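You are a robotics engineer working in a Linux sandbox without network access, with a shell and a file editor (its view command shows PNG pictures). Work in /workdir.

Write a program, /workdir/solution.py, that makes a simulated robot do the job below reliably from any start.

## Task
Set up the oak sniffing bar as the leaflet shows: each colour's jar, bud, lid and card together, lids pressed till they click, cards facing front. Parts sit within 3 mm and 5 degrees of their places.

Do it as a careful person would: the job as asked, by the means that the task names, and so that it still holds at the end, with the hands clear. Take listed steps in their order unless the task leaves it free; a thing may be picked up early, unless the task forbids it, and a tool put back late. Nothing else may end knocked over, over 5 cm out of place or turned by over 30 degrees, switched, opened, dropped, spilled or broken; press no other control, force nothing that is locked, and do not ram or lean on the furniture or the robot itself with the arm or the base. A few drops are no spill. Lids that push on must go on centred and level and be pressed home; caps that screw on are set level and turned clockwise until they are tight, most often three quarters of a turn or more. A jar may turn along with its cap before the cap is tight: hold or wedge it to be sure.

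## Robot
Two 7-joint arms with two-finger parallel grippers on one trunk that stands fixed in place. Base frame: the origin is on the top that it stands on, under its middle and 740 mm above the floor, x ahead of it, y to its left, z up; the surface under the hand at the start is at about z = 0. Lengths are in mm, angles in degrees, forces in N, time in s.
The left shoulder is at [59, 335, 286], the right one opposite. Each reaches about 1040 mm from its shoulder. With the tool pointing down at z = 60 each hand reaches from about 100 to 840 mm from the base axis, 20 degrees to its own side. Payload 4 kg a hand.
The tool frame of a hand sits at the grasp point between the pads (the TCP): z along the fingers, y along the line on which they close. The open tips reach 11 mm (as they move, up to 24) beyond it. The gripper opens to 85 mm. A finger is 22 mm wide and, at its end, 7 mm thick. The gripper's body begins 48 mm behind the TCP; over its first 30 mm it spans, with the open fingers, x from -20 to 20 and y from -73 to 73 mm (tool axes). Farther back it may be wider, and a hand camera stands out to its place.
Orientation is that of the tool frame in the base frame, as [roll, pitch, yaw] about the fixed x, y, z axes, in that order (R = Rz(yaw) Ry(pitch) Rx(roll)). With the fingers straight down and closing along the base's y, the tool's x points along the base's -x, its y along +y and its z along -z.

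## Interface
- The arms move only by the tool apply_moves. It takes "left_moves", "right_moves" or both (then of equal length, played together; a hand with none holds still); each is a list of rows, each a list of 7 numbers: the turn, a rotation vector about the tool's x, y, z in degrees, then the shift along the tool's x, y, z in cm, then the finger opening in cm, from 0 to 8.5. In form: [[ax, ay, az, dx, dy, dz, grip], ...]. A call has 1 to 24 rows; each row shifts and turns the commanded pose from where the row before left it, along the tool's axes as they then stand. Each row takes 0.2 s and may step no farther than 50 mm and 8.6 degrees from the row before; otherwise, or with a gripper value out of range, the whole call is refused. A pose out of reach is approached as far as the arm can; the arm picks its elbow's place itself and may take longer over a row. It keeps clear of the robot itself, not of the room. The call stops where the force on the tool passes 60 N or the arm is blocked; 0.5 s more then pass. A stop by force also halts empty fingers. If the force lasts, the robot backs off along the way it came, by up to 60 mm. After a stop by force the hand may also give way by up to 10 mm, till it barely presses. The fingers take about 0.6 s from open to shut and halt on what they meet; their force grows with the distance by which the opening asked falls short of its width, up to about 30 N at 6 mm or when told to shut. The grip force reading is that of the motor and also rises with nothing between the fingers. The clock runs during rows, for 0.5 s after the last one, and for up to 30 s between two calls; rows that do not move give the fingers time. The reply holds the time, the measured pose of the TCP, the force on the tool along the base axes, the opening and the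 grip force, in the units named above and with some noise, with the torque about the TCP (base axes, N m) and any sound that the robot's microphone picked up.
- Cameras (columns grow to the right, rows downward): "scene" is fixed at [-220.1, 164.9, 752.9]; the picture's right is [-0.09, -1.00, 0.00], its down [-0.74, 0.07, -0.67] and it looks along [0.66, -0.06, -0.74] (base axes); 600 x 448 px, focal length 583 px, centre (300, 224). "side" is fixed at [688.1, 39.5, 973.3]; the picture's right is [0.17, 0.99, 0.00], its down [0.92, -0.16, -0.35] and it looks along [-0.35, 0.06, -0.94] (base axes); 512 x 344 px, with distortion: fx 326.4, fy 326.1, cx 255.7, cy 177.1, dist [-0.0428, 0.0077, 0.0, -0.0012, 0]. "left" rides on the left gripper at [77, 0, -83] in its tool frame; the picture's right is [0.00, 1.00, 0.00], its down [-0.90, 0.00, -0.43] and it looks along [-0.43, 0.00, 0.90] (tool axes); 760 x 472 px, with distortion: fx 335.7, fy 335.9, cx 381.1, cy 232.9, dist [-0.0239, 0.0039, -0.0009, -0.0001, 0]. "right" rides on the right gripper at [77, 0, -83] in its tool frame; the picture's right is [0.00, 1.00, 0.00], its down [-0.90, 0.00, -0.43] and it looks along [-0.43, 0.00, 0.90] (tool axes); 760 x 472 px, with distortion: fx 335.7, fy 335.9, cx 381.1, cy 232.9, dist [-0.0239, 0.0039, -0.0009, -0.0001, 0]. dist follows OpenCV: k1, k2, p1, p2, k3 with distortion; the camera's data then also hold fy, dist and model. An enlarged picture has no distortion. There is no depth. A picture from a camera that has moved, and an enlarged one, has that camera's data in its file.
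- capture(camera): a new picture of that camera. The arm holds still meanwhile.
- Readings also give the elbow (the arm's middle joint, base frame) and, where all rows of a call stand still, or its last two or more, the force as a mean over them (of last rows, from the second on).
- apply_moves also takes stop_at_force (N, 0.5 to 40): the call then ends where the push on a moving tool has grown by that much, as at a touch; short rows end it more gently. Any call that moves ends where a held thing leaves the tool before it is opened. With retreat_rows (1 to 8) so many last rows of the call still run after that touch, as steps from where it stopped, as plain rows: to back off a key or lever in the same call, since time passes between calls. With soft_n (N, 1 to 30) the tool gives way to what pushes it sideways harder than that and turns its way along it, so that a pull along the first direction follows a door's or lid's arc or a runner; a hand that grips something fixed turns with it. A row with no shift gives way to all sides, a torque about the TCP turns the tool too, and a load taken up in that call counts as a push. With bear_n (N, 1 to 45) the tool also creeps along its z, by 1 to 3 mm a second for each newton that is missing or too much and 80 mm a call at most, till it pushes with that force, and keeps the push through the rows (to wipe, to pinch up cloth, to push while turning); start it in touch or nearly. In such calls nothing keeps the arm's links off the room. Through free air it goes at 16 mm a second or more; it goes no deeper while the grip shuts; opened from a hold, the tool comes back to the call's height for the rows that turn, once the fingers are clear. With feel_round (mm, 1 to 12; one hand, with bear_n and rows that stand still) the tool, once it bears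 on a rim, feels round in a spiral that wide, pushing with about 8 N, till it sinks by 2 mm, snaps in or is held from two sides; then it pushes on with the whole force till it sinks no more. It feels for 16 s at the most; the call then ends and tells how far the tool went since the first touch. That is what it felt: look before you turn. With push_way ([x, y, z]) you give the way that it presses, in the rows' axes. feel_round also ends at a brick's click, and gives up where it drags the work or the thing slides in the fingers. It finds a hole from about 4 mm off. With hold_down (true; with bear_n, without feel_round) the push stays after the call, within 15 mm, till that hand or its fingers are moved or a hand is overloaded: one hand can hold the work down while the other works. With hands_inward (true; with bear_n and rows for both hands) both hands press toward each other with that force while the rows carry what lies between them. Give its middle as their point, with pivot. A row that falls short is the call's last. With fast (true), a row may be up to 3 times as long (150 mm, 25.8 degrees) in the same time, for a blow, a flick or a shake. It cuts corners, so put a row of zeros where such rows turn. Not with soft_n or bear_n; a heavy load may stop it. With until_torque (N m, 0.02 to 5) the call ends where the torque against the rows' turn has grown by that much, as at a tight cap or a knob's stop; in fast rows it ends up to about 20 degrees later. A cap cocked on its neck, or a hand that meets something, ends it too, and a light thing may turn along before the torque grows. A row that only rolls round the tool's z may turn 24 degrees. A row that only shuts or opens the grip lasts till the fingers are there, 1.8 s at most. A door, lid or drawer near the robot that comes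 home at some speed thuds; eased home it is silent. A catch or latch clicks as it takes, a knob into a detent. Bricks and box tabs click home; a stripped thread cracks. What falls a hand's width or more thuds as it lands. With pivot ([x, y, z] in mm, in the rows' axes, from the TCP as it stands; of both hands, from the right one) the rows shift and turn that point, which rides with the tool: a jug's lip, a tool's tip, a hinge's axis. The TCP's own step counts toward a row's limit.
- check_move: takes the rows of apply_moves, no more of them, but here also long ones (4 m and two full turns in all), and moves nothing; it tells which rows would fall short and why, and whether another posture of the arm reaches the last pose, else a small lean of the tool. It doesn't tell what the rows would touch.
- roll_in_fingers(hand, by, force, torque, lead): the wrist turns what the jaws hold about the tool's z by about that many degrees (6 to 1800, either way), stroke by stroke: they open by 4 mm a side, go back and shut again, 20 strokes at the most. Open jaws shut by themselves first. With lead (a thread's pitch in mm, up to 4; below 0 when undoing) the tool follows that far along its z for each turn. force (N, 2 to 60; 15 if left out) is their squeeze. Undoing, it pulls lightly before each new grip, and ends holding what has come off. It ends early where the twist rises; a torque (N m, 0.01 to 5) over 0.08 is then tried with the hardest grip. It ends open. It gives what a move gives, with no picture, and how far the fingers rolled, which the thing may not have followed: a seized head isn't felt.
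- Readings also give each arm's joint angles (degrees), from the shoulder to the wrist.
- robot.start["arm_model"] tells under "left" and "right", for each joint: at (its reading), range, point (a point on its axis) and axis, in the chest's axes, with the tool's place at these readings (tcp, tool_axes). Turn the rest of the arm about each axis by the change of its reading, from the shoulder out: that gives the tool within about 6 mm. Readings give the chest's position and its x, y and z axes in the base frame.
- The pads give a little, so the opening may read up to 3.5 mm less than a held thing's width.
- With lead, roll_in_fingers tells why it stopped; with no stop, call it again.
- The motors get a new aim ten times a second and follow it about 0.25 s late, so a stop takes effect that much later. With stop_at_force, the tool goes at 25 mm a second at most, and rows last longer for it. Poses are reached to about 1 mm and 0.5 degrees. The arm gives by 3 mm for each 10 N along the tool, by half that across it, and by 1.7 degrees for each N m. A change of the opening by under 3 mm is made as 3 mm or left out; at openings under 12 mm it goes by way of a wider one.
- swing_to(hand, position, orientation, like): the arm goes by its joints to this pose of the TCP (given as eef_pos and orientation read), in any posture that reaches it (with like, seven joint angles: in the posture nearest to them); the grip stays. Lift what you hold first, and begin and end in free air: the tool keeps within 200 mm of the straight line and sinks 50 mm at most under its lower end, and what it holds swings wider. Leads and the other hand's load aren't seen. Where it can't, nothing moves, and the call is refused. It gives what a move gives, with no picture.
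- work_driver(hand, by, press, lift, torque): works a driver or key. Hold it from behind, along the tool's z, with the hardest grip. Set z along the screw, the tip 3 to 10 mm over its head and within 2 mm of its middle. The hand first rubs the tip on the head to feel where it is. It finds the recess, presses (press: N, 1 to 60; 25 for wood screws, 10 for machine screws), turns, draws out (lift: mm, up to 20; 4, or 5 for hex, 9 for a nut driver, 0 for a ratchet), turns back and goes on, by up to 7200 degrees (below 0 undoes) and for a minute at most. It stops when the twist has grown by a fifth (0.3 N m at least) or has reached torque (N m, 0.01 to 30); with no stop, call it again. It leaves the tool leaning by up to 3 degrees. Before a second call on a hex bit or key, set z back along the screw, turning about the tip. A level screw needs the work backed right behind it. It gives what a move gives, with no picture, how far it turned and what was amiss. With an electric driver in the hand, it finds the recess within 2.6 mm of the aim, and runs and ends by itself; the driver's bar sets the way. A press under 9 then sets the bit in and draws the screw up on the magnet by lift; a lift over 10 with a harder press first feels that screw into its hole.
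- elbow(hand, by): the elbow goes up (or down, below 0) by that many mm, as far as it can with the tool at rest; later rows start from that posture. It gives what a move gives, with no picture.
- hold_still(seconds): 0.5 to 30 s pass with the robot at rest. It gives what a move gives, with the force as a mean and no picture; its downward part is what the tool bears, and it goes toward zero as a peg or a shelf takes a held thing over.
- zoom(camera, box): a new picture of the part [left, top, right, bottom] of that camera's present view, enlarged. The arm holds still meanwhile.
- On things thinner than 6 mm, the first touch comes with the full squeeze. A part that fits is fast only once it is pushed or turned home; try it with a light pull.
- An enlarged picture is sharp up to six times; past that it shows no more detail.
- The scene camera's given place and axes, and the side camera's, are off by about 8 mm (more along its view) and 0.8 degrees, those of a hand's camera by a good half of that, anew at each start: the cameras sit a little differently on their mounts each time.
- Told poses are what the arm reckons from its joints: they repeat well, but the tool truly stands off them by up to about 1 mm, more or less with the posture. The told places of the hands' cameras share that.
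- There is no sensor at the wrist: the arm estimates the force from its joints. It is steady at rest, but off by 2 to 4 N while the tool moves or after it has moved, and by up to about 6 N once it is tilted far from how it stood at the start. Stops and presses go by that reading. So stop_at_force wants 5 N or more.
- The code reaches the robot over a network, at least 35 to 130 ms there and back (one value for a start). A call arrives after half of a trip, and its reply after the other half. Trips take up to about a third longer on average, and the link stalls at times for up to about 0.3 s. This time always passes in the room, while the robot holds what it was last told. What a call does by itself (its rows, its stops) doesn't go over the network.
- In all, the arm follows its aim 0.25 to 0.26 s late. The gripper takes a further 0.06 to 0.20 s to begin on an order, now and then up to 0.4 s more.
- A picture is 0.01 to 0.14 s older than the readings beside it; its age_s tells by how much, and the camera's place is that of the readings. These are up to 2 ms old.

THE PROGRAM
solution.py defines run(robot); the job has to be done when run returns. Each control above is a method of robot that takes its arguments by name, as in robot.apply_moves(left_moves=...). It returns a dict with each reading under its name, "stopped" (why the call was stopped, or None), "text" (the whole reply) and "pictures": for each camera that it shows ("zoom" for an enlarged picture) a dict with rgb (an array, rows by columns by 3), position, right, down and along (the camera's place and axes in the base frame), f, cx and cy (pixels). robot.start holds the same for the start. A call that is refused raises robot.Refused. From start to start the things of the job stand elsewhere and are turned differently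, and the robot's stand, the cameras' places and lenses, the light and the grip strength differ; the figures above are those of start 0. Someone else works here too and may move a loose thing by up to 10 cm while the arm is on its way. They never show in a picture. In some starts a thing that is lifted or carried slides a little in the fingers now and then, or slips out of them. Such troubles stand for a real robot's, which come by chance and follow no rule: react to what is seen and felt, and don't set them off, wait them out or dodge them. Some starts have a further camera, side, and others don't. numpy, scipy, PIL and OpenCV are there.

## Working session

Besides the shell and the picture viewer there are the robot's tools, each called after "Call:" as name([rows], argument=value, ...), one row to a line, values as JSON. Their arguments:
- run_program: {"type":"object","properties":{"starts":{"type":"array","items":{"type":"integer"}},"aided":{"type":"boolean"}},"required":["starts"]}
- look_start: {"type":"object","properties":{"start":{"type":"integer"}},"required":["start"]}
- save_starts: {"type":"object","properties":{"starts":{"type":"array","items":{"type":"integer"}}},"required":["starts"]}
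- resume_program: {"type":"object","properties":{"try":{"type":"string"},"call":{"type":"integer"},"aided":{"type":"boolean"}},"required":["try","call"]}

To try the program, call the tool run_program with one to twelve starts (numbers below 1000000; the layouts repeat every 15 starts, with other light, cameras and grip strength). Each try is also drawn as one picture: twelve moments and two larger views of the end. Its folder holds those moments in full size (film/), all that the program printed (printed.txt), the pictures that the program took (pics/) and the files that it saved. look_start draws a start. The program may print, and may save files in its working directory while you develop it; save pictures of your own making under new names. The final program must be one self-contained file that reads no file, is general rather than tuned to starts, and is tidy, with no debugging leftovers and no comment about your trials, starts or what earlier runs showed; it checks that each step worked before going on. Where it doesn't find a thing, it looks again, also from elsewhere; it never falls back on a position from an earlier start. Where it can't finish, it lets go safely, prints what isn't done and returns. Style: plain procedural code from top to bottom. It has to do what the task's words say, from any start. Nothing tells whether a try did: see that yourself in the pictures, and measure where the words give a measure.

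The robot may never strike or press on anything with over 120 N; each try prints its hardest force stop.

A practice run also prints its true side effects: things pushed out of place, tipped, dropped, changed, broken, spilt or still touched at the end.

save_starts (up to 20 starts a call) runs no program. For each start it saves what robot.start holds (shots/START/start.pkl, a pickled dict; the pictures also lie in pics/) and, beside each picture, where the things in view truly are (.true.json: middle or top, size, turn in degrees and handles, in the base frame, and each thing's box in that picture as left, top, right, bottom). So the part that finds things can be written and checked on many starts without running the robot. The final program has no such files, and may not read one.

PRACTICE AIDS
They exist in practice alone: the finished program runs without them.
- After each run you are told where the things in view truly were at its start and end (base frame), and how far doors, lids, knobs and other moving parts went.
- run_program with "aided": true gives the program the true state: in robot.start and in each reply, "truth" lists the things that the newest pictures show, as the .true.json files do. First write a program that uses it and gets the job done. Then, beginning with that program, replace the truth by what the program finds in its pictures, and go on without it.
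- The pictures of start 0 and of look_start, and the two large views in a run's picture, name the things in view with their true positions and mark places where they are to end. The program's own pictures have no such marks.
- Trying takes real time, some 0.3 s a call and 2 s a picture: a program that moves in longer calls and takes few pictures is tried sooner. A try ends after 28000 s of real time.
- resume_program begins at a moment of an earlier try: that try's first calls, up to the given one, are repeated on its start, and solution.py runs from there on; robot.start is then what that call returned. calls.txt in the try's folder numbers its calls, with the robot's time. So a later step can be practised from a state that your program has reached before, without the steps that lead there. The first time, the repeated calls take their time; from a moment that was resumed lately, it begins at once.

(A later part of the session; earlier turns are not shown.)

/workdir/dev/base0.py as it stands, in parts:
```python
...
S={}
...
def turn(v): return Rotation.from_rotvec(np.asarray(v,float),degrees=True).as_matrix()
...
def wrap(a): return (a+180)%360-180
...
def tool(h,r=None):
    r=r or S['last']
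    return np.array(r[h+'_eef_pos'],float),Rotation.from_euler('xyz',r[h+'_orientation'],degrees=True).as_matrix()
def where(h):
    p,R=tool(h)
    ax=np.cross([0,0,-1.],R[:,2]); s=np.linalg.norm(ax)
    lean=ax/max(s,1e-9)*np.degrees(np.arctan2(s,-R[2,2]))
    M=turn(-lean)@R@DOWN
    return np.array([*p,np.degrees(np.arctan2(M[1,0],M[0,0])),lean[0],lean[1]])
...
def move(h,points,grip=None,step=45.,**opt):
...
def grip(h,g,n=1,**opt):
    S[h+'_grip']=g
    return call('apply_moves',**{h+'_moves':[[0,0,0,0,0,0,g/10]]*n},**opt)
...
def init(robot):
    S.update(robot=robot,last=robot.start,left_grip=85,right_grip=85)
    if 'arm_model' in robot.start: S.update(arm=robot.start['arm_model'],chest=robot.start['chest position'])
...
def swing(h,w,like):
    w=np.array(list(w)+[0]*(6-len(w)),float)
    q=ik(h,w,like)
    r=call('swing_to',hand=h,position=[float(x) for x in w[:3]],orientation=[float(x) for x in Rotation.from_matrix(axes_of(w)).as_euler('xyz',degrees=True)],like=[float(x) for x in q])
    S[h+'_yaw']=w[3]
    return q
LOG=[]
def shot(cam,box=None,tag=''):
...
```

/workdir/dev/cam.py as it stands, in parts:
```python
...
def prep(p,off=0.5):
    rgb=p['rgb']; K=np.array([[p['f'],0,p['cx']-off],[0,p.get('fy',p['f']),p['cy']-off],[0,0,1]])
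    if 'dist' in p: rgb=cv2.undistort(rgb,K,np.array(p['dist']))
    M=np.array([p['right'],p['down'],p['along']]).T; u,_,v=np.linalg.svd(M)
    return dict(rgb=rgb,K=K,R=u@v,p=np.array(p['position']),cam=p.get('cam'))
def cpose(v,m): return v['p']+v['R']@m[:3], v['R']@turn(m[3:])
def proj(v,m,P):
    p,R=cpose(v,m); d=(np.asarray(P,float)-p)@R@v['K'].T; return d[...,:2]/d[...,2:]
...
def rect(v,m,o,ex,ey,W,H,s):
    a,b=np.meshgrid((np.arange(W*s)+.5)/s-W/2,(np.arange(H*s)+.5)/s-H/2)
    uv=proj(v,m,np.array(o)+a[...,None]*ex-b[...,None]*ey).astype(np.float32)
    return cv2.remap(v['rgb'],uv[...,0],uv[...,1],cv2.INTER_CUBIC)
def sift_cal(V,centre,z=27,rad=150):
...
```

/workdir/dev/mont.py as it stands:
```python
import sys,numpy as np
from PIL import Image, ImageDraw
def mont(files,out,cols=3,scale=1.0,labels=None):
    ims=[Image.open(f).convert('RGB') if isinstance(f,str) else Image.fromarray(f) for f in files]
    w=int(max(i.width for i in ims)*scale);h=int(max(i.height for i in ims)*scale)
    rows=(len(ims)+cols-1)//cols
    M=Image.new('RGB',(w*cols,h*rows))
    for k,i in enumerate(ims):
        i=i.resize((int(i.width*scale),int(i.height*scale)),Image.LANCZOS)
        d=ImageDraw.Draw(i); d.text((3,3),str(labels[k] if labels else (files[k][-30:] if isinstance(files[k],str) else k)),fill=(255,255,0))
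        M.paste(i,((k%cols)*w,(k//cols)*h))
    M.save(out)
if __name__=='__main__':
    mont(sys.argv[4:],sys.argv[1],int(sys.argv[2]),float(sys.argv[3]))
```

View /workdir/dev/m1.png

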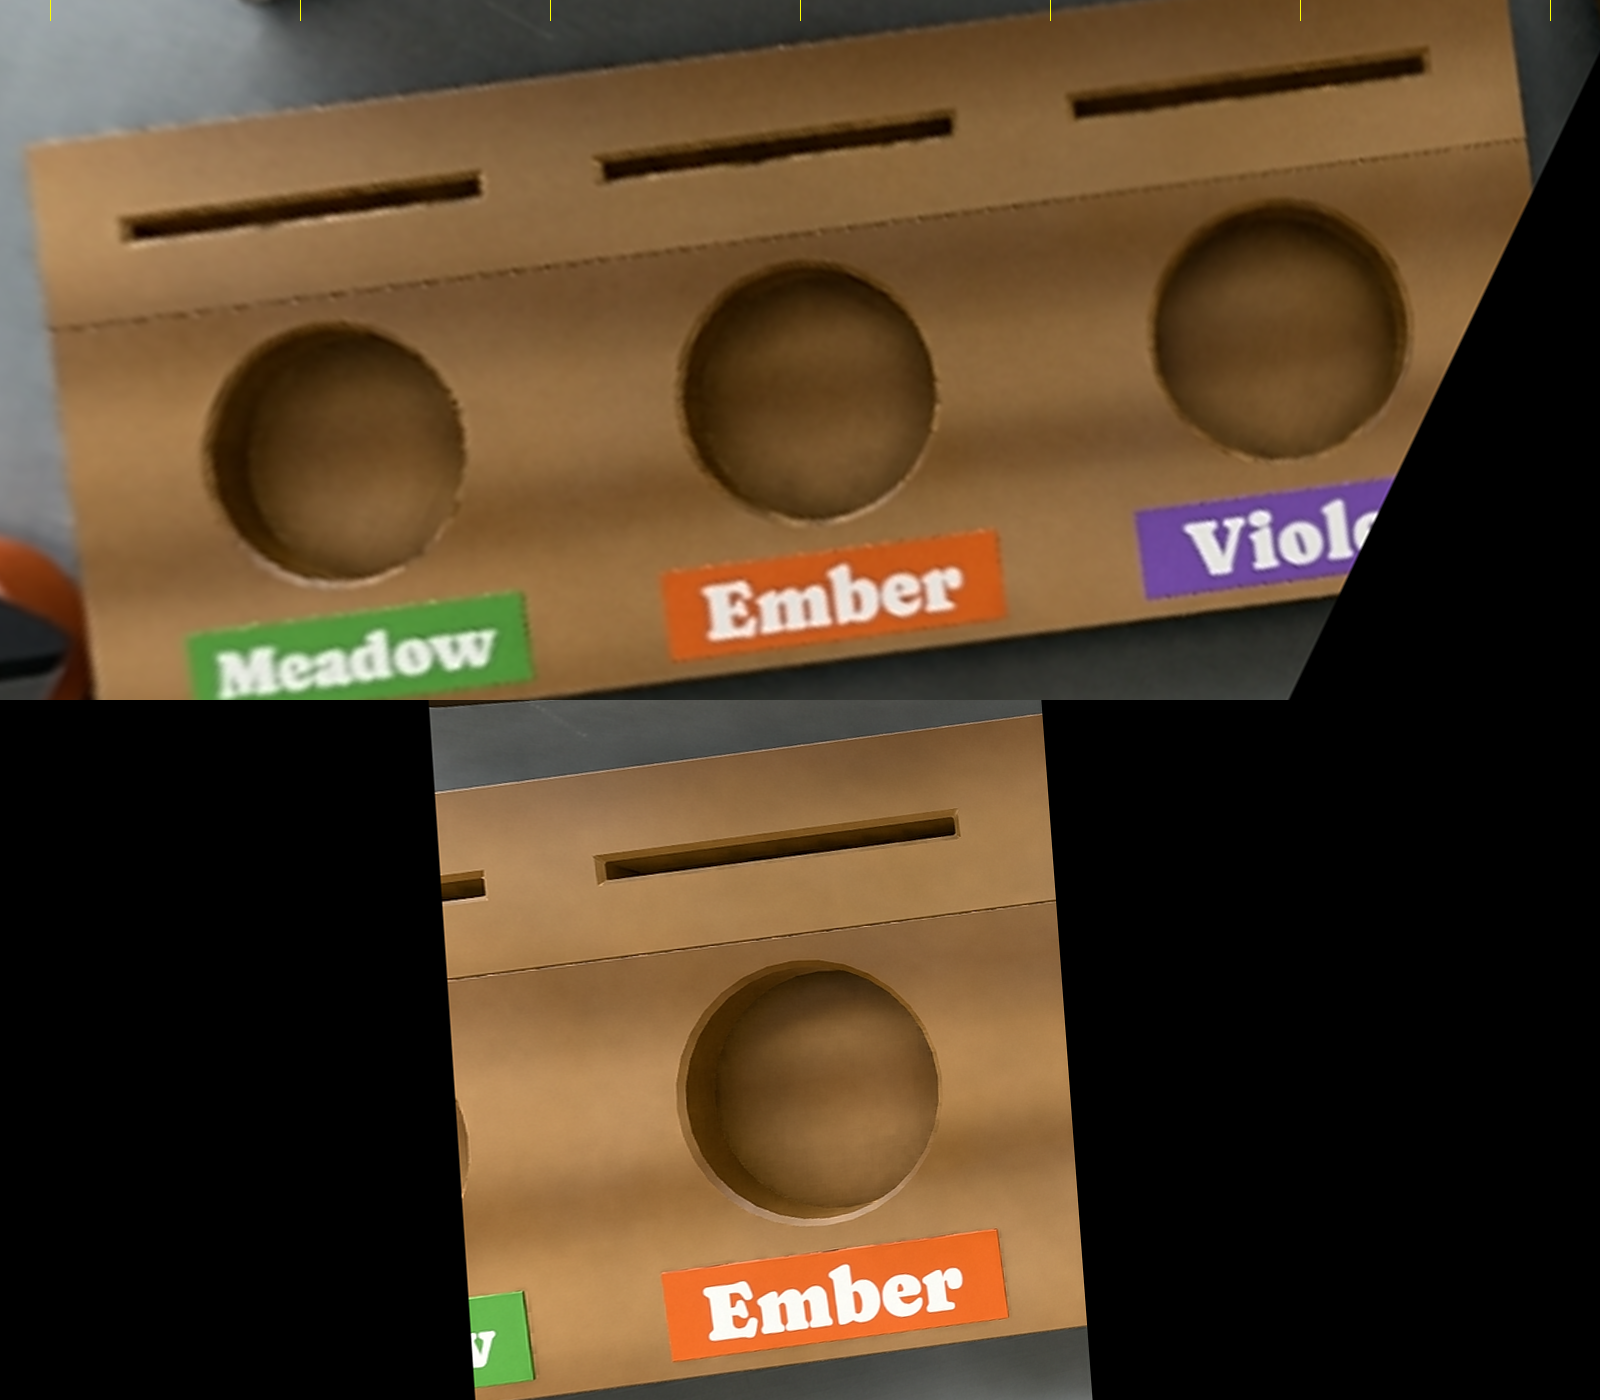

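```bash
cd /workdir; cat >> dev/base0.py <<'E'
def zoom_on(h,P,r,tag):
    p,R=tool(h); s=S['robot'].start['pictures'][h]; p0,R0=tool(h,S['robot'].start)
    M=R0.T@np.array([s['right'],s['down'],s['along']]).T; c=R0.T@(s['position']-p0)
    d=(R@M).T@(np.array(P)-(p+R@c)); u=s['cx']+s['f']*d[0]/d[2]; v=s['cy']+s['f']*d[1]/d[2]; k=r*s['f']/d[2]
    return shot(h,[max(0,u-1.6*k),max(0,v-k),min(760,u+1.6*k),min(472,v+k)],tag)
def home():
    for h in('left','right'):
        w=where(h); move(h,[[w[0],w[1],430,w[3]]])
    for h,s in(('left',1),('right',-1)):
        swing(h,[400,s*330,430,180],[0,10,0,70,0,100,0])
def rz(a): return turn([0,0,a])
def near(a,ref): return ref+wrap(a-ref)
def az(h,p): return np.degrees(np.arctan2(p[1]-(330 if h=='left' else -330),p[0]-60))
E
cat > dev/e3.py <<'E'
def run(robot):
    init(robot)
    T={t['name']:t for t in robot.start['truth']}
    home()
    h='right'
    b=np.array(T['oak jar bar']['centre']); B=rz(T['oak jar bar']['yaw']); by=T['oak jar bar']['yaw']
    y0=180+az(h,b)
    first=True
    for lx,z,yaw in ((-95,170,90),(0,170,90),(95,170,90),(95,170,180),(0,170,180),(-95,170,180),(-95,170,270),(0,170,270),(95,170,270),(0,250,180),(0,250,90)):
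        P=b+B@[lx,0,0]; y=by+yaw+90*0
        y=near(y,y0)
        move(h,([[P[0],P[1],430,y]] if first else [])+[[P[0],P[1],z,y]]); first=False
        shot(h,tag='bar'); zoom_on(h,[P[0],P[1],27],70,'barzoom')
    for n,zt,r in(('purple sniffing jar',26,45),('green lens lid',10,40),('purple bud',14,60),('card holder',70,90)):
        P=np.array(T[n]['centre']); yy=T[n]['yaw']
        y0=180+az(h,P)
        ys=[y0-60,y0+30,y0+120] if 'holder' not in n else sorted(near(yy+d,y0) for d in (0,90,180,270))
        if 'holder' in n: ys=[y for y in ys if abs(y-y0)<165]
        w=where(h); move(h,[[w[0],w[1],260,S[h+'_yaw']],[P[0],P[1],260,ys[0]]])
        for y in ys:
            move(h,[[P[0],P[1],190 if 'holder' in n else 100,y]]); shot(h,tag=n); zoom_on(h,[P[0],P[1],zt],r,n+' zoom')
    l=np.array(T['leaflet']['centre']); Lm=rz(T['leaflet']['yaw'])
    P=l+Lm@[100,-60,0]; y=near(T['leaflet']['yaw']+90,180+az(h,P))
    w=where(h); move(h,[[w[0],w[1],330,S[h+'_yaw']],[P[0],P[1],330,y]]); shot(h,tag='leaf')
    for q in([52,-10,45],[150,-10,45],[0,-70,-70],[-150,-70,-70]):
        zoom_on(h,l+Lm@q,45,'leafzoom')
    pickle.dump(LOG,open('log.pkl','wb'))
E
cat dev/base0.py dev/e3.py > solution.py
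```

```text
(no output)
```

Call:
run_program(starts=[7], aided=true)

```text
start 7: the program ran to its end; ended at 114 s after 90 calls; force stops 0; side effects: none; picture: runs/008_start7/film.png
truly, at the start (base frame, mm): oak jar bar middle [442.0, 55.0, 14.0], turned -76.0 degrees; green sniffing jar middle [206.0, 356.0, 26.0], turned -114.0 degrees; green bud middle [259.0, -323.0, 14.0], turned -6.0 degrees; green name card middle [500.0, -216.0, 63.0], turned -76.0 degrees; orange sniffing jar middle [403.0, 293.0, 26.0], turned -96.0 degrees; orange bud middle [252.0, -228.0, 14.0], turned 8.0 degrees; orange name card middle [537.0, -207.0, 63.0], turned -76.0 degrees; purple sniffing jar middle [292.0, 244.0, 26.0], turned -84.0 degrees; purple bud middle [255.0, -275.0, 14.0], turned 22.0 degrees; purple name card middle [463.0, -225.0, 63.0], turned -76.0 degrees; green lens lid middle [491.0, 287.0, 8.0], turned -85.0 degrees; orange lens lid middle [348.0, 370.0, 8.0], turned -76.0 degrees; purple lens lid middle [552.0, 377.0, 8.0], turned -113.0 degrees; leaflet middle [695.0, 92.0, 133.0], turned -87.0 degrees; card holder middle [499.0, -216.0, 13.0], turned -76.0 degrees; sample tray middle [255.0, -276.0, 4.0], turned -86.0 degrees
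truly, at the end (base frame, mm): oak jar bar middle [442.0, 55.0, 14.0], turned -76.0 degrees; green sniffing jar middle [206.0, 356.0, 26.0], turned -114.0 degrees; green bud middle [259.0, -323.0, 14.0], turned -6.0 degrees; green name card middle [500.0, -216.0, 63.0], turned -76.0 degrees; orange sniffing jar middle [403.0, 293.0, 26.0], turned -96.0 degrees; orange bud middle [252.0, -228.0, 14.0], turned 8.0 degrees; orange name card middle [537.0, -207.0, 63.0], turned -76.0 degrees; purple sniffing jar middle [292.0, 244.0, 26.0], turned -84.0 degrees; purple bud middle [255.0, -275.0, 14.0], turned 22.0 degrees; purple name card middle [463.0, -225.0, 63.0], turned -76.0 degrees; green lens lid middle [491.0, 287.0, 8.0], turned -85.0 degrees; orange lens lid middle [348.0, 370.0, 8.0], turned -76.0 degrees; purple lens lid middle [552.0, 377.0, 8.0], turned -113.0 degrees; leaflet middle [695.0, 92.0, 133.0], turned -87.0 degrees; card holder middle [499.0, -216.0, 13.0], turned -76.0 degrees
```

```bash
cd /workdir; python3 - <<'E'
import sys; sys.path.insert(0,'dev')
from cam import *
from mont import mont
L=pickle.load(open('runs/008_start7/log.pkl','rb'))
P=[p for p in L if p['tag']=='barzoom']
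V=[prep(p) for p in P]
c=np.array([442,55,27.]); m=sift_cal(V,c)
Z=[p for p in L if p['tag'].endswith(' zoom') ]
print([p['tag'] for p in Z])
mont([Z[k]['rgb'] for k in (0,3,6,7,9,10,11,12) if k<len(Z)],'dev/m1.png',3,.75)
mont([p['rgb'] for p in L if p['tag']=='leafzoom'],'dev/m2.png',2,.7)
E
```

```text
4950 0.2211808258280712 [-1.79 -3.4   8.84  0.33  0.15  0.05]
['purple sniffing jar zoom', 'purple sniffing jar zoom', 'purple sniffing jar zoom', 'green lens lid zoom', 'green lens lid zoom', 'green lens lid zoom', 'purple bud zoom', 'purple bud zoom', 'purple bud zoom', 'card holder zoom', 'card holder zoom', 'card holder zoom']
```

View /workdir/dev/m1.png

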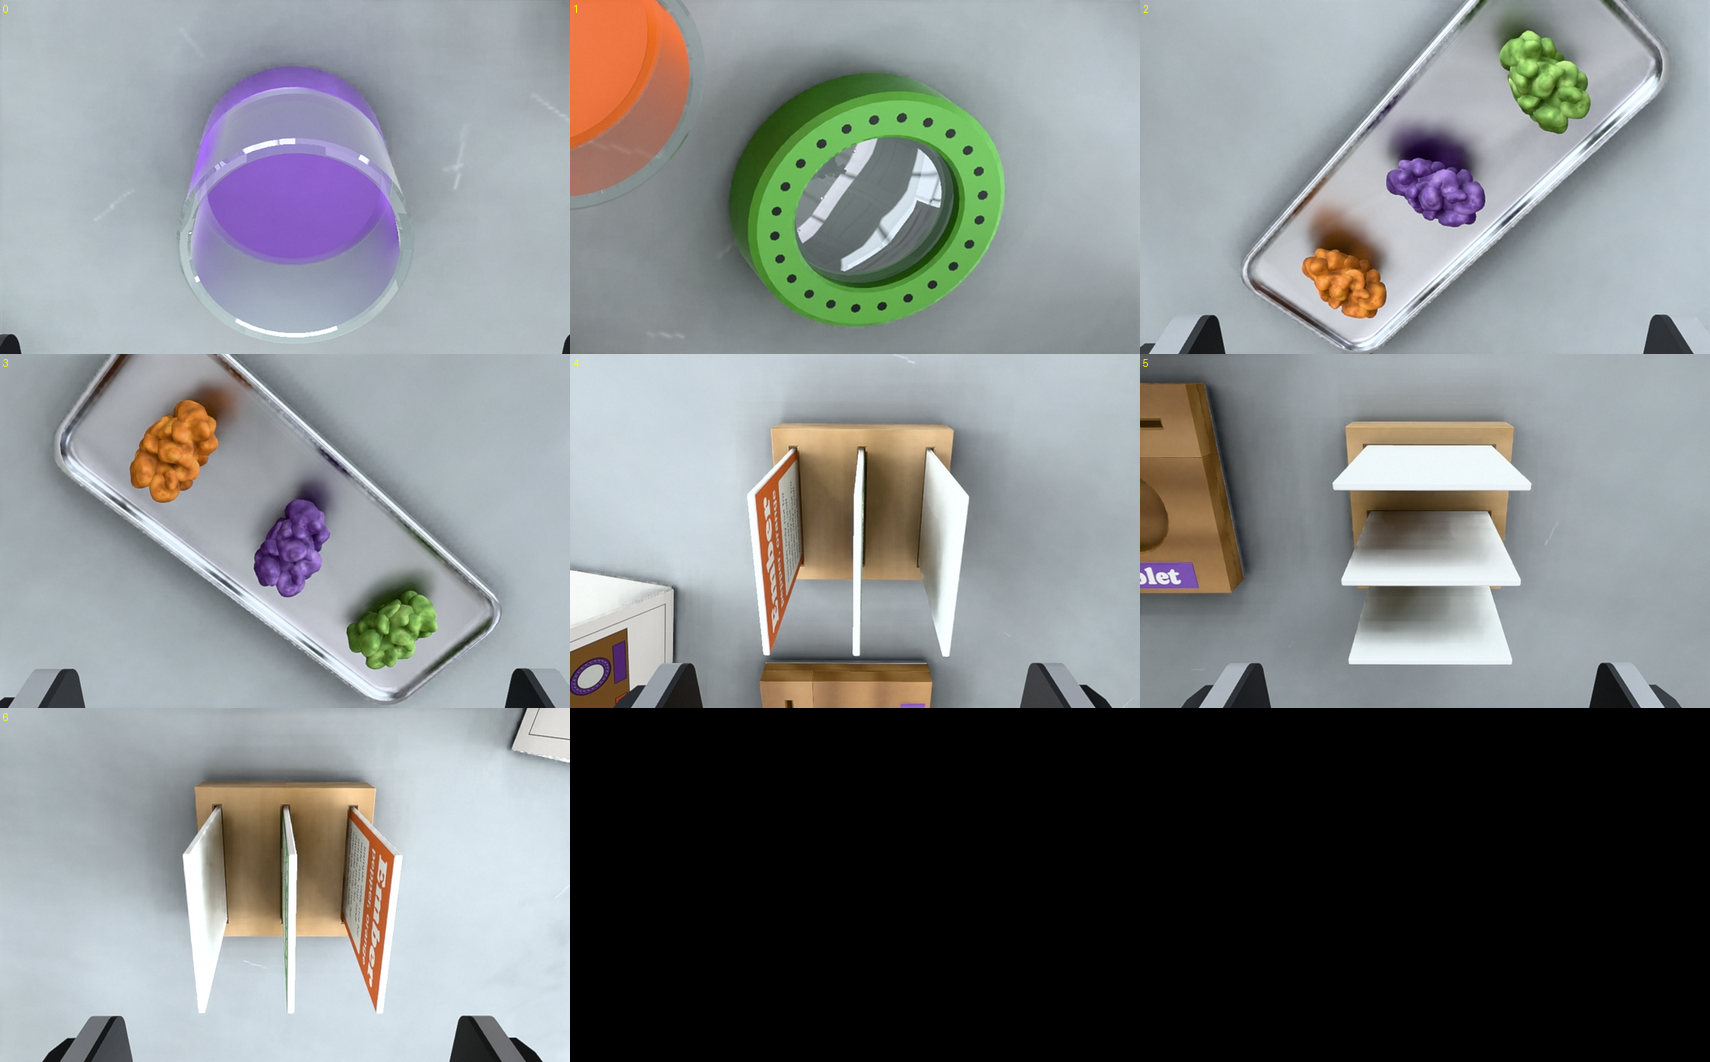

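View /workdir/dev/m2.png

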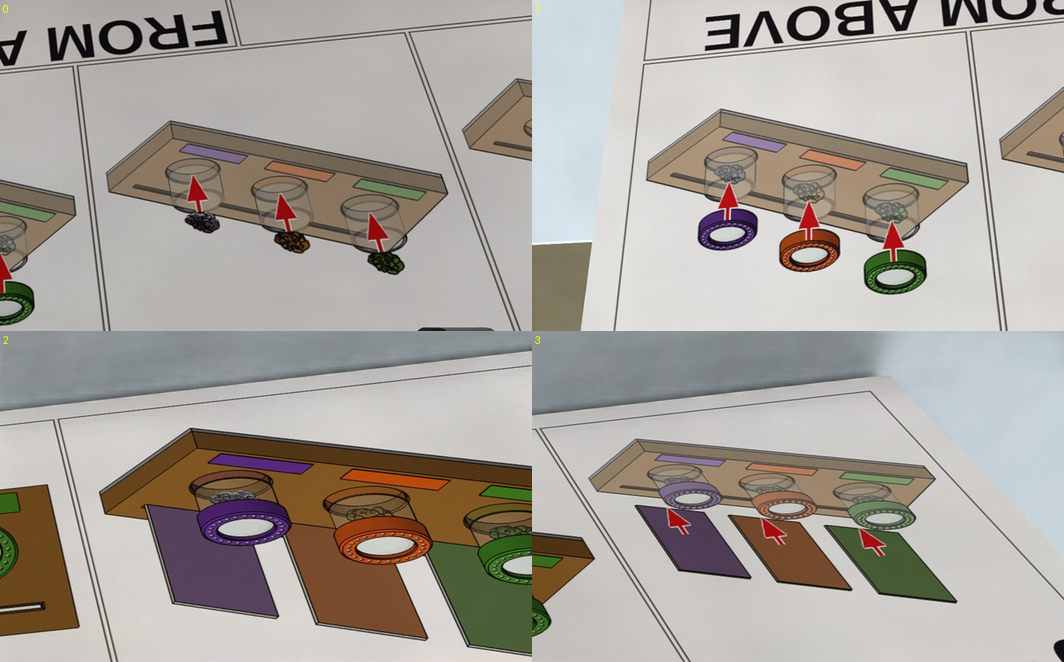

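```bash
cd /workdir; cat > dev/geo1.py <<'E'
import sys; sys.path.insert(0,'dev')
from cam import *
from PIL import Image
L=pickle.load(open('runs/008_start7/log.pkl','rb'))
V=[prep(p) for p in L if p['tag']=='barzoom']
m=np.array([-1.79,-3.4,8.84,.33,.15,.05])
def edges(v,m,P,T,reach):
    uv=proj(v,m,P); t=proj(v,m,P+T*.5)-uv; t/=np.linalg.norm(t,axis=1)[:,None]; n=np.c_[-t[:,1],t[:,0]]
    o=np.arange(-reach,reach+.01,.25)
    g=uv[:,None,None]+o[None,:,None,None]*n[:,None,None]+np.arange(-3,4)[None,None,:,None]*t[:,None,None]
    im=v['rgb'].astype(np.float32); gg=g.reshape(len(P),-1,2).astype(np.float32)
    pr=cv2.remap(im,gg[...,0],gg[...,1],cv2.INTER_LINEAR).reshape(len(P),len(o),7,3).mean(2)
    d=np.linalg.norm(pr[:,4:]-pr[:,:-4],axis=2); k=d.argmax(1)
    w=d**3*(abs(np.arange(d.shape[1])[None]-k[:,None])<=5); s=(w*o[2:-2]).sum(1)/np.maximum(w.sum(1),1e-9)
    ok=(uv[:,0]>reach+5)&(uv[:,0]<755-reach)&(uv[:,1]>reach+5)&(uv[:,1]<468-reach)&(d.max(1)>8)
    return uv+n*s[:,None],n,ok
def seg(a,b,n):
    a=np.array(a,float);b=np.array(b,float); s=(np.arange(n)+1)/(n+1)
    return a+s[:,None]*(b-a),np.tile((b-a)/np.linalg.norm(b-a),(n,1))
def box(x,y,w,h,z,n=14,k=4):
    c=[(x-w/2,y-h/2,z),(x+w/2,y-h/2,z),(x+w/2,y+h/2,z),(x-w/2,y+h/2,z)]
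    return [seg(c[i],c[(i+1)%4],n if i%2==0 else k) for i in range(4)]
names='x y yaw pitch ly lw lh lz sy sw sh sz wy wr ztop'.split()
def model(g,cam):
    x,y,yaw,pitch,ly,lw,lh,lz,sy,sw,sh,sz,wy,wr,zt=g[:15]
    B=turn([0,0,yaw]); o=np.array([x,y,0]); c=(cam-o)@B
    E=[]
    for i in(-1,0,1):
        E+=box(i*pitch,ly,lw,lh,lz)+box(i*pitch,sy,sw,sh,sz,14,1)
        a=np.arange(30)*np.pi/15; E.append((np.c_[i*pitch+wr*np.cos(a),wy+wr*np.sin(a),0*a+zt],np.c_[-np.sin(a),np.cos(a),0*a]))
    for (P,T),vis in zip(box(0,0,300,124,zt,50,20),(c[1]>-62,c[0]<150,c[1]<62,c[0]>-150)):
        if vis: E.append((P,T))
    return np.vstack([e[0] for e in E])@B.T+o,np.vstack([e[1] for e in E])@B.T
if __name__=='__main__':
    g=np.array([442,55,-76,96,-48,68,18,26.5,44,71.5,4,25,-7,26.5,26]); 
    D=np.zeros((len(V),6))
    cams=[cpose(v,m)[0] for v in V]
    for reach in (12,8,5,3,2):
        M=[edges(v,m+D[i],*model(g,cams[i]),reach) for i,v in enumerate(V)]
        def f(x):
            r=[]
            for i,v in enumerate(V):
                uv,n,ok=M[i]; r.append(((proj(v,x[15:21]+x[21:].reshape(-1,6)[i],model(x,cams[i])[0])-uv)*n).sum(1)[ok])
            return np.r_[np.concatenate(r),(x[21:].reshape(-1,6)/[.5,.5,.5,.05,.05,.05]).ravel()*.5,(x[14]-26)*10]
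        r=least_squares(f,np.r_[g,m,D.ravel()],loss='cauchy',f_scale=reach/6,max_nfev=25,x_scale='jac')
        g=r.x[:15];m=r.x[15:21];D=r.x[21:].reshape(-1,6)
        print(reach,np.median(abs(r.fun)),dict(zip(names,g.round(2).tolist())),m)
    print(D)
    pickle.dump((g,m,D),open('dev/geo1.pkl','wb'))
    k=4; im=cv2.resize(V[k]['rgb'],None,fx=2,fy=2,interpolation=cv2.INTER_CUBIC)
    for u in proj(V[k],m+D[k],model(g,cams[k])[0]): cv2.circle(im,tuple(int(round(q*2+.5)) for q in u),1,(0,255,255),-1)
    Image.fromarray(im[:,250:1300]).save('dev/m1.png')
E
time python3 dev/geo1.py
```

```text
12 3.256396791113374 {'x': 442.0, 'y': 55.0, 'yaw': -76.0, 'pitch': 96.0, 'ly': -48.0, 'lw': 68.0, 'lh': 18.0, 'lz': 26.5, 'sy': 40.07, 'sw': 71.5, 'sh': 0.77, 'sz': 25.0, 'wy': -7.0, 'wr': 26.5, 'ztop': 26.0} [-1.79 -3.4   8.84  0.33  0.15  0.05]
8 0.2840512812274376 {'x': 441.62, 'y': 54.34, 'yaw': -76.09, 'pitch': 96.02, 'ly': -48.94, 'lw': 68.09, 'lh': 17.85, 'lz': 27.09, 'sy': 40.18, 'sw': 71.28, 'sh': 0.0, 'sz': 25.24, 'wy': -7.35, 'wr': 26.13, 'ztop': 26.0} [-1.48 -2.29  8.44  0.51  0.12 -0.01]
5 0.24941295792443768 {'x': 441.72, 'y': 54.52, 'yaw': -76.08, 'pitch': 95.92, 'ly': -48.93, 'lw': 68.03, 'lh': 17.91, 'lz': 27.42, 'sy': 40.05, 'sw': 71.36, 'sh': -0.0, 'sz': 25.72, 'wy': -7.51, 'wr': 25.97, 'ztop': 26.0} [-1.36 -1.43  8.61  0.67  0.1  -0.06]
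3 0.17040248749720852 {'x': 441.73, 'y': 54.57, 'yaw': -76.13, 'pitch': 96.01, 'ly': -49.07, 'lw': 68.09, 'lh': 17.93, 'lz': 27.0, 'sy': 40.16, 'sw': 71.25, 'sh': 0.0, 'sz': 25.13, 'wy': -7.26, 'wr': 26.06, 'ztop': 26.0} [-1.44 -2.75  8.43  0.42  0.14  0.05]
2 0.14526651054954573 {'x': 441.79, 'y': 54.56, 'yaw': -76.17, 'pitch': 96.04, 'ly': -49.13, 'lw': 68.12, 'lh': 17.94, 'lz': 26.86, 'sy': 40.16, 'sw': 71.24, 'sh': 0.0, 'sz': 25.07, 'wy': -7.22, 'wr': 26.04, 'ztop': 26.0} [-1.39 -2.99  8.35  0.38  0.11  0.08]
[[ 0.07  0.09 -0.22  0.01  0.02  0.05]
 [ 0.1  -0.11 -0.24  0.    0.01  0.05]
 [-0.04 -0.99 -0.17 -0.18  0.03  0.05]
 [-0.33 -0.34 -0.11 -0.   -0.02 -0.02]
 [-0.14 -0.11  0.   -0.01  0.01 -0.02]
 [-0.14  0.54  0.18  0.01 -0.02  0.  ]
 [-0.05  0.16  0.39  0.01 -0.13 -0.08]
 [ 0.24 -0.05  0.39 -0.   -0.23 -0.15]
 [ 0.31  0.01  0.21  0.   -0.24 -0.12]
 [-0.45  0.15 -0.08 -0.03  0.   -0.01]
 [ 0.33  0.01 -0.01  0.   -0.01  0.03]]
real	0m40.052s
user	0m49.517s
sys	0m0.124s
```

View /workdir/dev/m1.png

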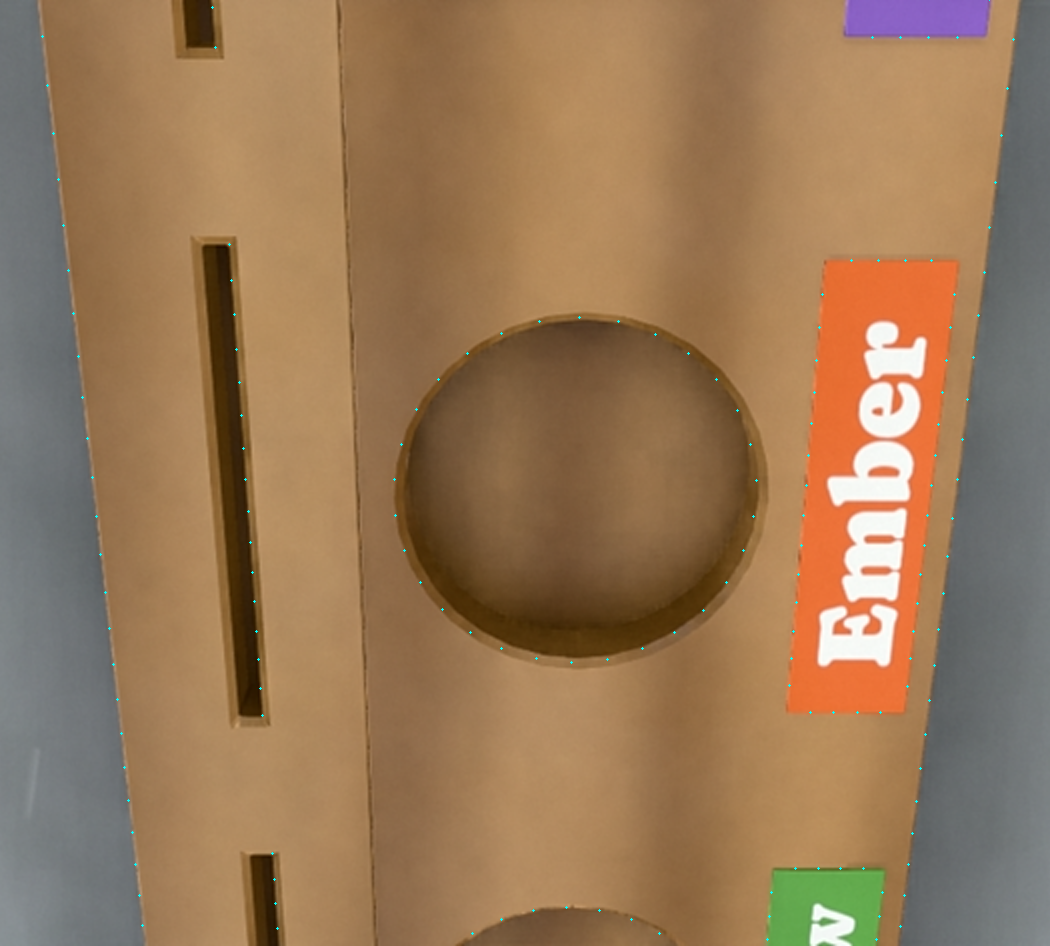

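```bash
cd /workdir; sed -i 's/g=np.array(\[442,55,-76,96,-48,68,18,26.5,44,71.5,4,25,-7,26.5,26\]);/g=np.array([441.8,54.56,-76.17,96,-49,68,18,26.8,42,71.3,4,25,-7,26.5,26]);/; s/for reach in (12,8,5,3,2)/for reach in (4,3,2,2)/; s/^m=np.array.*/m=np.array([-1.39,-2.99,8.35,.38,.11,.08])/' dev/geo1.py; python3 dev/geo1.py | head -4; python3 - <<'E'
import sys; sys.path.insert(0,'dev')
from geo1 import *
g,m,D=pickle.load(open('dev/geo1.pkl','rb'))
B=turn([0,0,g[2]]); o=np.array([g[0],g[1],26])
I=[]
for k in (1,4):
    im=rect(V[k],m+D[k],o+B@[0,5,0],B[:,0],B[:,1],84,90,9).copy()
    for x in (-36.75,-27,27,36.75): cv2.line(im,(int(378+x*9),0),(int(378+x*9),810),(0,255,255))
    for y in (45,39,20,-34): cv2.line(im,(0,int(405-(y-5)*9)),(756,int(405-(y-5)*9)),(0,255,255))
    I.append(im)
Image.fromarray(np.hstack(I)).save('dev/m1.png')
E
```

```text
4 0.19074975423147653 {'x': 441.62, 'y': 54.57, 'yaw': -76.13, 'pitch': 96.01, 'ly': -49.04, 'lw': 68.08, 'lh': 17.93, 'lz': 27.06, 'sy': 42.02, 'sw': 71.24, 'sh': 3.69, 'sz': 25.15, 'wy': -7.33, 'wr': 26.24, 'ztop': 26.0} [-1.32 -2.46  8.42  0.47  0.12  0.04]
3 0.16916688034431526 {'x': 441.72, 'y': 54.54, 'yaw': -76.15, 'pitch': 96.02, 'ly': -49.07, 'lw': 68.1, 'lh': 17.93, 'lz': 26.96, 'sy': 42.01, 'sw': 71.26, 'sh': 3.69, 'sz': 25.12, 'wy': -7.36, 'wr': 26.2, 'ztop': 26.0} [-1.36 -2.84  8.43  0.4   0.11  0.05]
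2 0.15167593264060333 {'x': 441.76, 'y': 54.6, 'yaw': -76.14, 'pitch': 96.02, 'ly': -49.1, 'lw': 68.11, 'lh': 17.93, 'lz': 26.92, 'sy': 42.0, 'sw': 71.26, 'sh': 3.68, 'sz': 25.1, 'wy': -7.35, 'wr': 26.18, 'ztop': 26.0} [-1.39 -2.97  8.4   0.38  0.14  0.06]
2 0.1504350295968117 {'x': 441.79, 'y': 54.58, 'yaw': -76.16, 'pitch': 96.04, 'ly': -49.13, 'lw': 68.11, 'lh': 17.94, 'lz': 26.87, 'sy': 42.01, 'sw': 71.26, 'sh': 3.69, 'sz': 25.04, 'wy': -7.22, 'wr': 26.04, 'ztop': 26.0} [-1.38 -2.99  8.35  0.38  0.12  0.07]
```

View /workdir/dev/m1.png

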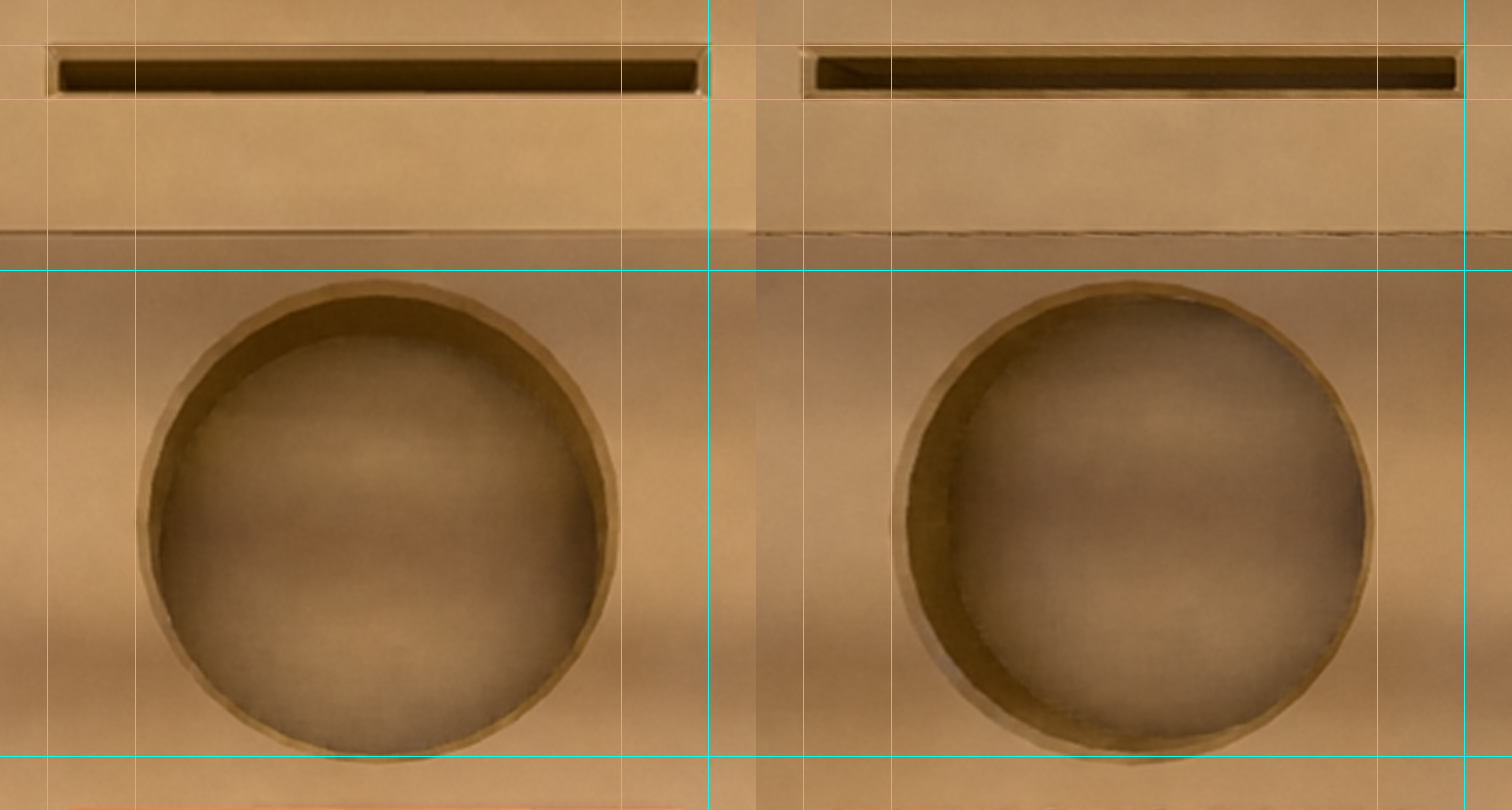

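```bash
cd /workdir; cat >> dev/base0.py <<'E'
def truth(n):
    r=S['last']
    for t in r.get('truth',[]): S.setdefault('T',{})[t['name']]=t
    return S['T'][n]
def tshow(n):
    t=truth(n); print('    true',n,t['centre'],t['yaw'],t['tilt'],t['foot_top_z'])
def extra(r):
    ks=[k for k in r if not k.startswith(('left_','right_','chest','clock','text','truth','pictures','left joints','right joints'))]
    print('    ',{k:r[k] for k in ks})
def brief(h,tag=''):
    r=S['last']; print(tag,where(h),'F',r[h+'_ft_force'],'gap',r[h+'_finger_gap'],r[h+'_finger_force'],'t',r['clock'])
E
cat > dev/e4.py <<'E'
def run(robot):
    init(robot); truth('oak jar bar')
    home()
    bar=truth('oak jar bar'); b=np.array([441.8,54.6,0]); by=-76.15; B=rz(by)
    X=dict(green=-96,orange=0,purple=96)
    h='left'
    for c in ('green','orange'):
        n=c+' sniffing jar'; P=np.array(truth(n)['centre']); W=b+B@[X[c],-8,0]
        y=180+az(h,W)
        w=where(h); move(h,[[P[0],P[1],w[2],y],[P[0],P[1],110,y]],66); shot(h,tag=n+' hover'); truth(n)
        P=np.array(truth(n)['centre'])
        move(h,[[P[0],P[1],110,y],[P[0],P[1],45,y]],66); grip(h,0); brief(h,'grip'); tshow(n)
        move(h,[[P[0],P[1],120,y],[W[0],W[1],120,y],[W[0],W[1],78,y]]); brief(h,'above'); shot(h,tag=n+' held'); zoom_on(h,[W[0],W[1],50],50,n+' heldzoom'); tshow(n)
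        r=move(h,[[W[0],W[1],45,y]],step=3,stop_at_force=8); brief(h,'down'); extra(r); tshow(n)
        grip(h,66); move(h,[[W[0],W[1],130,y]]); shot(h,tag=n+' placed'); tshow(n)
    move(h,[[400,330,250,180]])
    h='right'
    for c,g in (('green',16),('orange',0)):
        n=c+' bud'; t=truth(n); P=np.array(t['centre']); W=b+B@[X[c],-8,0]
        y=180+az(h,P); y=y+(t['yaw']-y+90)%180-90
        y2=180+az(h,W); y2=y2+(by-y2+90)%180-90
        w=where(h); move(h,[[P[0],P[1],w[2],y],[P[0],P[1],90,y]],40); shot(h,tag=n+' hover')
        P=np.array(truth(n)['centre'])
        move(h,[[P[0],P[1],90,y],[P[0],P[1],31,y]],40)
        for gg in (30,26,23,20,17,14):
            if gg>=g: grip(h,gg); brief(h,'grip %d'%gg)
        grip(h,g); brief(h,'grip'); tshow(n)
        move(h,[[P[0],P[1],160,y],[W[0],W[1],160,y2],[W[0],W[1],100,y2]]); brief(h,'above'); shot(h,tag=n+' held'); zoom_on(h,[W[0],W[1],70],40,n+' heldzoom'); tshow(n)
        r=move(h,[[W[0],W[1],45,y2]],step=3,stop_at_force=6); brief(h,'down'); extra(r); tshow(n)
        shot(h,tag=n+' in')
        grip(h,S['last'][h+'_finger_gap']+3.5); brief(h,'open'); r=move(h,[[W[0],W[1],130,y2]],step=10); extra(r); shot(h,tag=n+' placed'); tshow(n); tshow(c+' sniffing jar')
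        move(h,[[W[0],W[1],200,y2]])
    move(h,[[400,-330,250,180]])
    h='left'
    for c in ('green','orange'):
        n=c+' lens lid'; P=np.array(truth(n)['centre']); W=b+B@[X[c],-8,0]
        y=180+az(h,W)
        w=where(h); move(h,[[P[0],P[1],w[2],y],[P[0],P[1],90,y]],72); shot(h,tag=n+' hover'); truth(n)
        P=np.array(truth(n)['centre'])
        move(h,[[P[0],P[1],90,y],[P[0],P[1],22.5,y]]); grip(h,0); brief(h,'grip'); tshow(n)
        move(h,[[P[0],P[1],120,y],[W[0],W[1],120,y],[W[0],W[1],95,y]]); brief(h,'above'); shot(h,tag=n+' held'); zoom_on(h,[W[0],W[1],75],50,n+' heldzoom'); tshow(n)
        r=move(h,[[W[0],W[1],65,y]],step=3,stop_at_force=6); brief(h,'down'); extra(r); tshow(n)
        for f in ((10,20,30,40,45) if c=='green' else (45,)):
            r=grip(h,0,8,bear_n=f); brief(h,'bear %d'%f); extra(r); tshow(n)
        grip(h,72); move(h,[[W[0],W[1],140,y]]); shot(h,tag=n+' placed'); zoom_on(h,[W[0],W[1],65],50,n+' placedzoom'); tshow(n)
    move(h,[[400,330,250,180]])
    h='right'
    for c in ('green','orange'):
        n=c+' name card'; t=truth(n); P=np.array(t['centre']); W=b+B@[X[c],42,0]
        y=180+az(h,P); y=y+(t['yaw']-y+90)%180-90; y2=y+wrap(by-t['yaw'])
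        w=where(h); move(h,[[P[0],P[1],w[2],y],[P[0],P[1],180,y]],25); shot(h,tag=n+' hover')
        P=np.array(truth(n)['centre'])
        move(h,[[P[0],P[1],180,y],[P[0],P[1],115,y]]); grip(h,0); brief(h,'grip'); tshow(n)
        move(h,[[P[0],P[1],145,y]],step=10); brief(h,'lift');  tshow(n)
        move(h,[[P[0],P[1],250,y],[W[0],W[1],250,y2],[W[0],W[1],143,y2]]); brief(h,'above'); shot(h,tag=n+' held'); shot(h,[270,130,490,290],n+' heldzoom'); tshow(n)
        r=move(h,[[W[0],W[1],105,y2]],step=3,stop_at_force=6); brief(h,'down'); extra(r); tshow(n)
        grip(h,25); move(h,[[W[0],W[1],200,y2]]); shot(h,tag=n+' placed'); tshow(n); tshow('oak jar bar')
    pickle.dump(LOG,open('log.pkl','wb'))
E
cat dev/base0.py dev/e4.py > solution.py
```

```text
(no output)
```

Call:
run_program(starts=[7], aided=true)

```text
start 7: the program crashed; ended at 25 s after 11 calls; force stops 0; side effects: none; picture: runs/009_start7/film.png
truly, at the start (base frame, mm): oak jar bar middle [442.0, 55.0, 14.0], turned -76.0 degrees; green sniffing jar middle [206.0, 356.0, 26.0], turned -114.0 degrees; green bud middle [259.0, -323.0, 14.0], turned -6.0 degrees; green name card middle [500.0, -216.0, 63.0], turned -76.0 degrees; orange sniffing jar middle [403.0, 293.0, 26.0], turned -96.0 degrees; orange bud middle [252.0, -228.0, 14.0], turned 8.0 degrees; orange name card middle [537.0, -207.0, 63.0], turned -76.0 degrees; purple sniffing jar middle [292.0, 244.0, 26.0], turned -84.0 degrees; purple bud middle [255.0, -275.0, 14.0], turned 22.0 degrees; purple name card middle [463.0, -225.0, 63.0], turned -76.0 degrees; green lens lid middle [491.0, 287.0, 8.0], turned -85.0 degrees; orange lens lid middle [348.0, 370.0, 8.0], turned -76.0 degrees; purple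 lens lid middle [552.0, 377.0, 8.0], turned -113.0 degrees; leaflet middle [695.0, 92.0, 133.0], turned -87.0 degrees; card holder middle [499.0, -216.0, 13.0], turned -76.0 degrees; sample tray middle [255.0, -276.0, 4.0], turned -86.0 degrees
truly, at the end (base frame, mm): oak jar bar middle [442.0, 55.0, 14.0], turned -76.0 degrees; green sniffing jar middle [206.0, 356.0, 26.0], turned -114.0 degrees; green bud middle [259.0, -323.0, 14.0], turned -6.0 degrees; green name card middle [500.0, -216.0, 63.0], turned -76.0 degrees; orange sniffing jar middle [403.0, 293.0, 26.0], turned -96.0 degrees; orange bud middle [252.0, -228.0, 14.0], turned 8.0 degrees; orange name card middle [537.0, -207.0, 63.0], turned -76.0 degrees; purple sniffing jar middle [292.0, 244.0, 26.0], turned -84.0 degrees; purple bud middle [255.0, -275.0, 14.0], turned 22.0 degrees; purple name card middle [463.0, -225.0, 63.0], turned -76.0 degrees; green lens lid middle [491.0, 287.0, 8.0], turned -85.0 degrees; orange lens lid middle [348.0, 370.0, 8.0], turned -76.0 degrees; purple lens lid middle [552.0, 377.0, 8.0], turned -113.0 degrees; card holder middle [499.0, -216.0, 13.0], turned -76.0 degrees
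grip [206.9  355.6  165.7  152.5    0.05   0.09] F [-0.6, 1.0, 1.2] gap 0.0 26.0 t 23.6
    true green sniffing jar [206.0, 356.0, 26.0] -114.0 0 [0.0, 52.0]
above [206.7  355.6  163.1  152.5   -0.04   0.13] F [-0.2, 2.2, -0.4] gap 0.0 26.2 t 24.6
Traceback (most recent call last):
  File "solution.py", line 120, in run
    move(h,[[P[0],P[1],120,y],[W[0],W[1],120,y],[W[0],W[1],78,y]]); brief(h,'above'); shot(h,tag=n+' held'); zoom_on(h,[W[0],W[1],50],50,n+' heldzoom'); tshow(n)
                                                                                                             ~~~~~~~^^^^^^^^^^^^^^^^^^^^^^^^^^^^^^^^^^^
  File "solution.py", line 88, in zoom_on
    return shot(h,[max(0,u-1.6*k),max(0,v-k),min(760,u+1.6*k),min(472,v+k)],tag)
  File "solution.py", line 77, in shot
    r=call('capture',camera=cam) if box is None else call('zoom',camera=cam,box=[int(round(b)) for b in box])
                                                     ~~~~^^^^^^^^^^^^^^^^^^^^^^^^^^^^^^^^^^^^^^^^^^^^^^^^^^^^
  File "solution.py", line 21, in call
    r=getattr(S['robot'],name)(**a)
Refused: -584 is not a number from 0 to 472
```

```bash
cd /workdir; sed -i "s/for c in ('green','orange')/for c in ('purple','orange')/; s/(('green',16)/(('purple',16)/; s/if c=='green' else/if c=='purple' else/" dev/e4.py; cat dev/base0.py dev/e4.py > solution.py
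```

```text
(no output)
```

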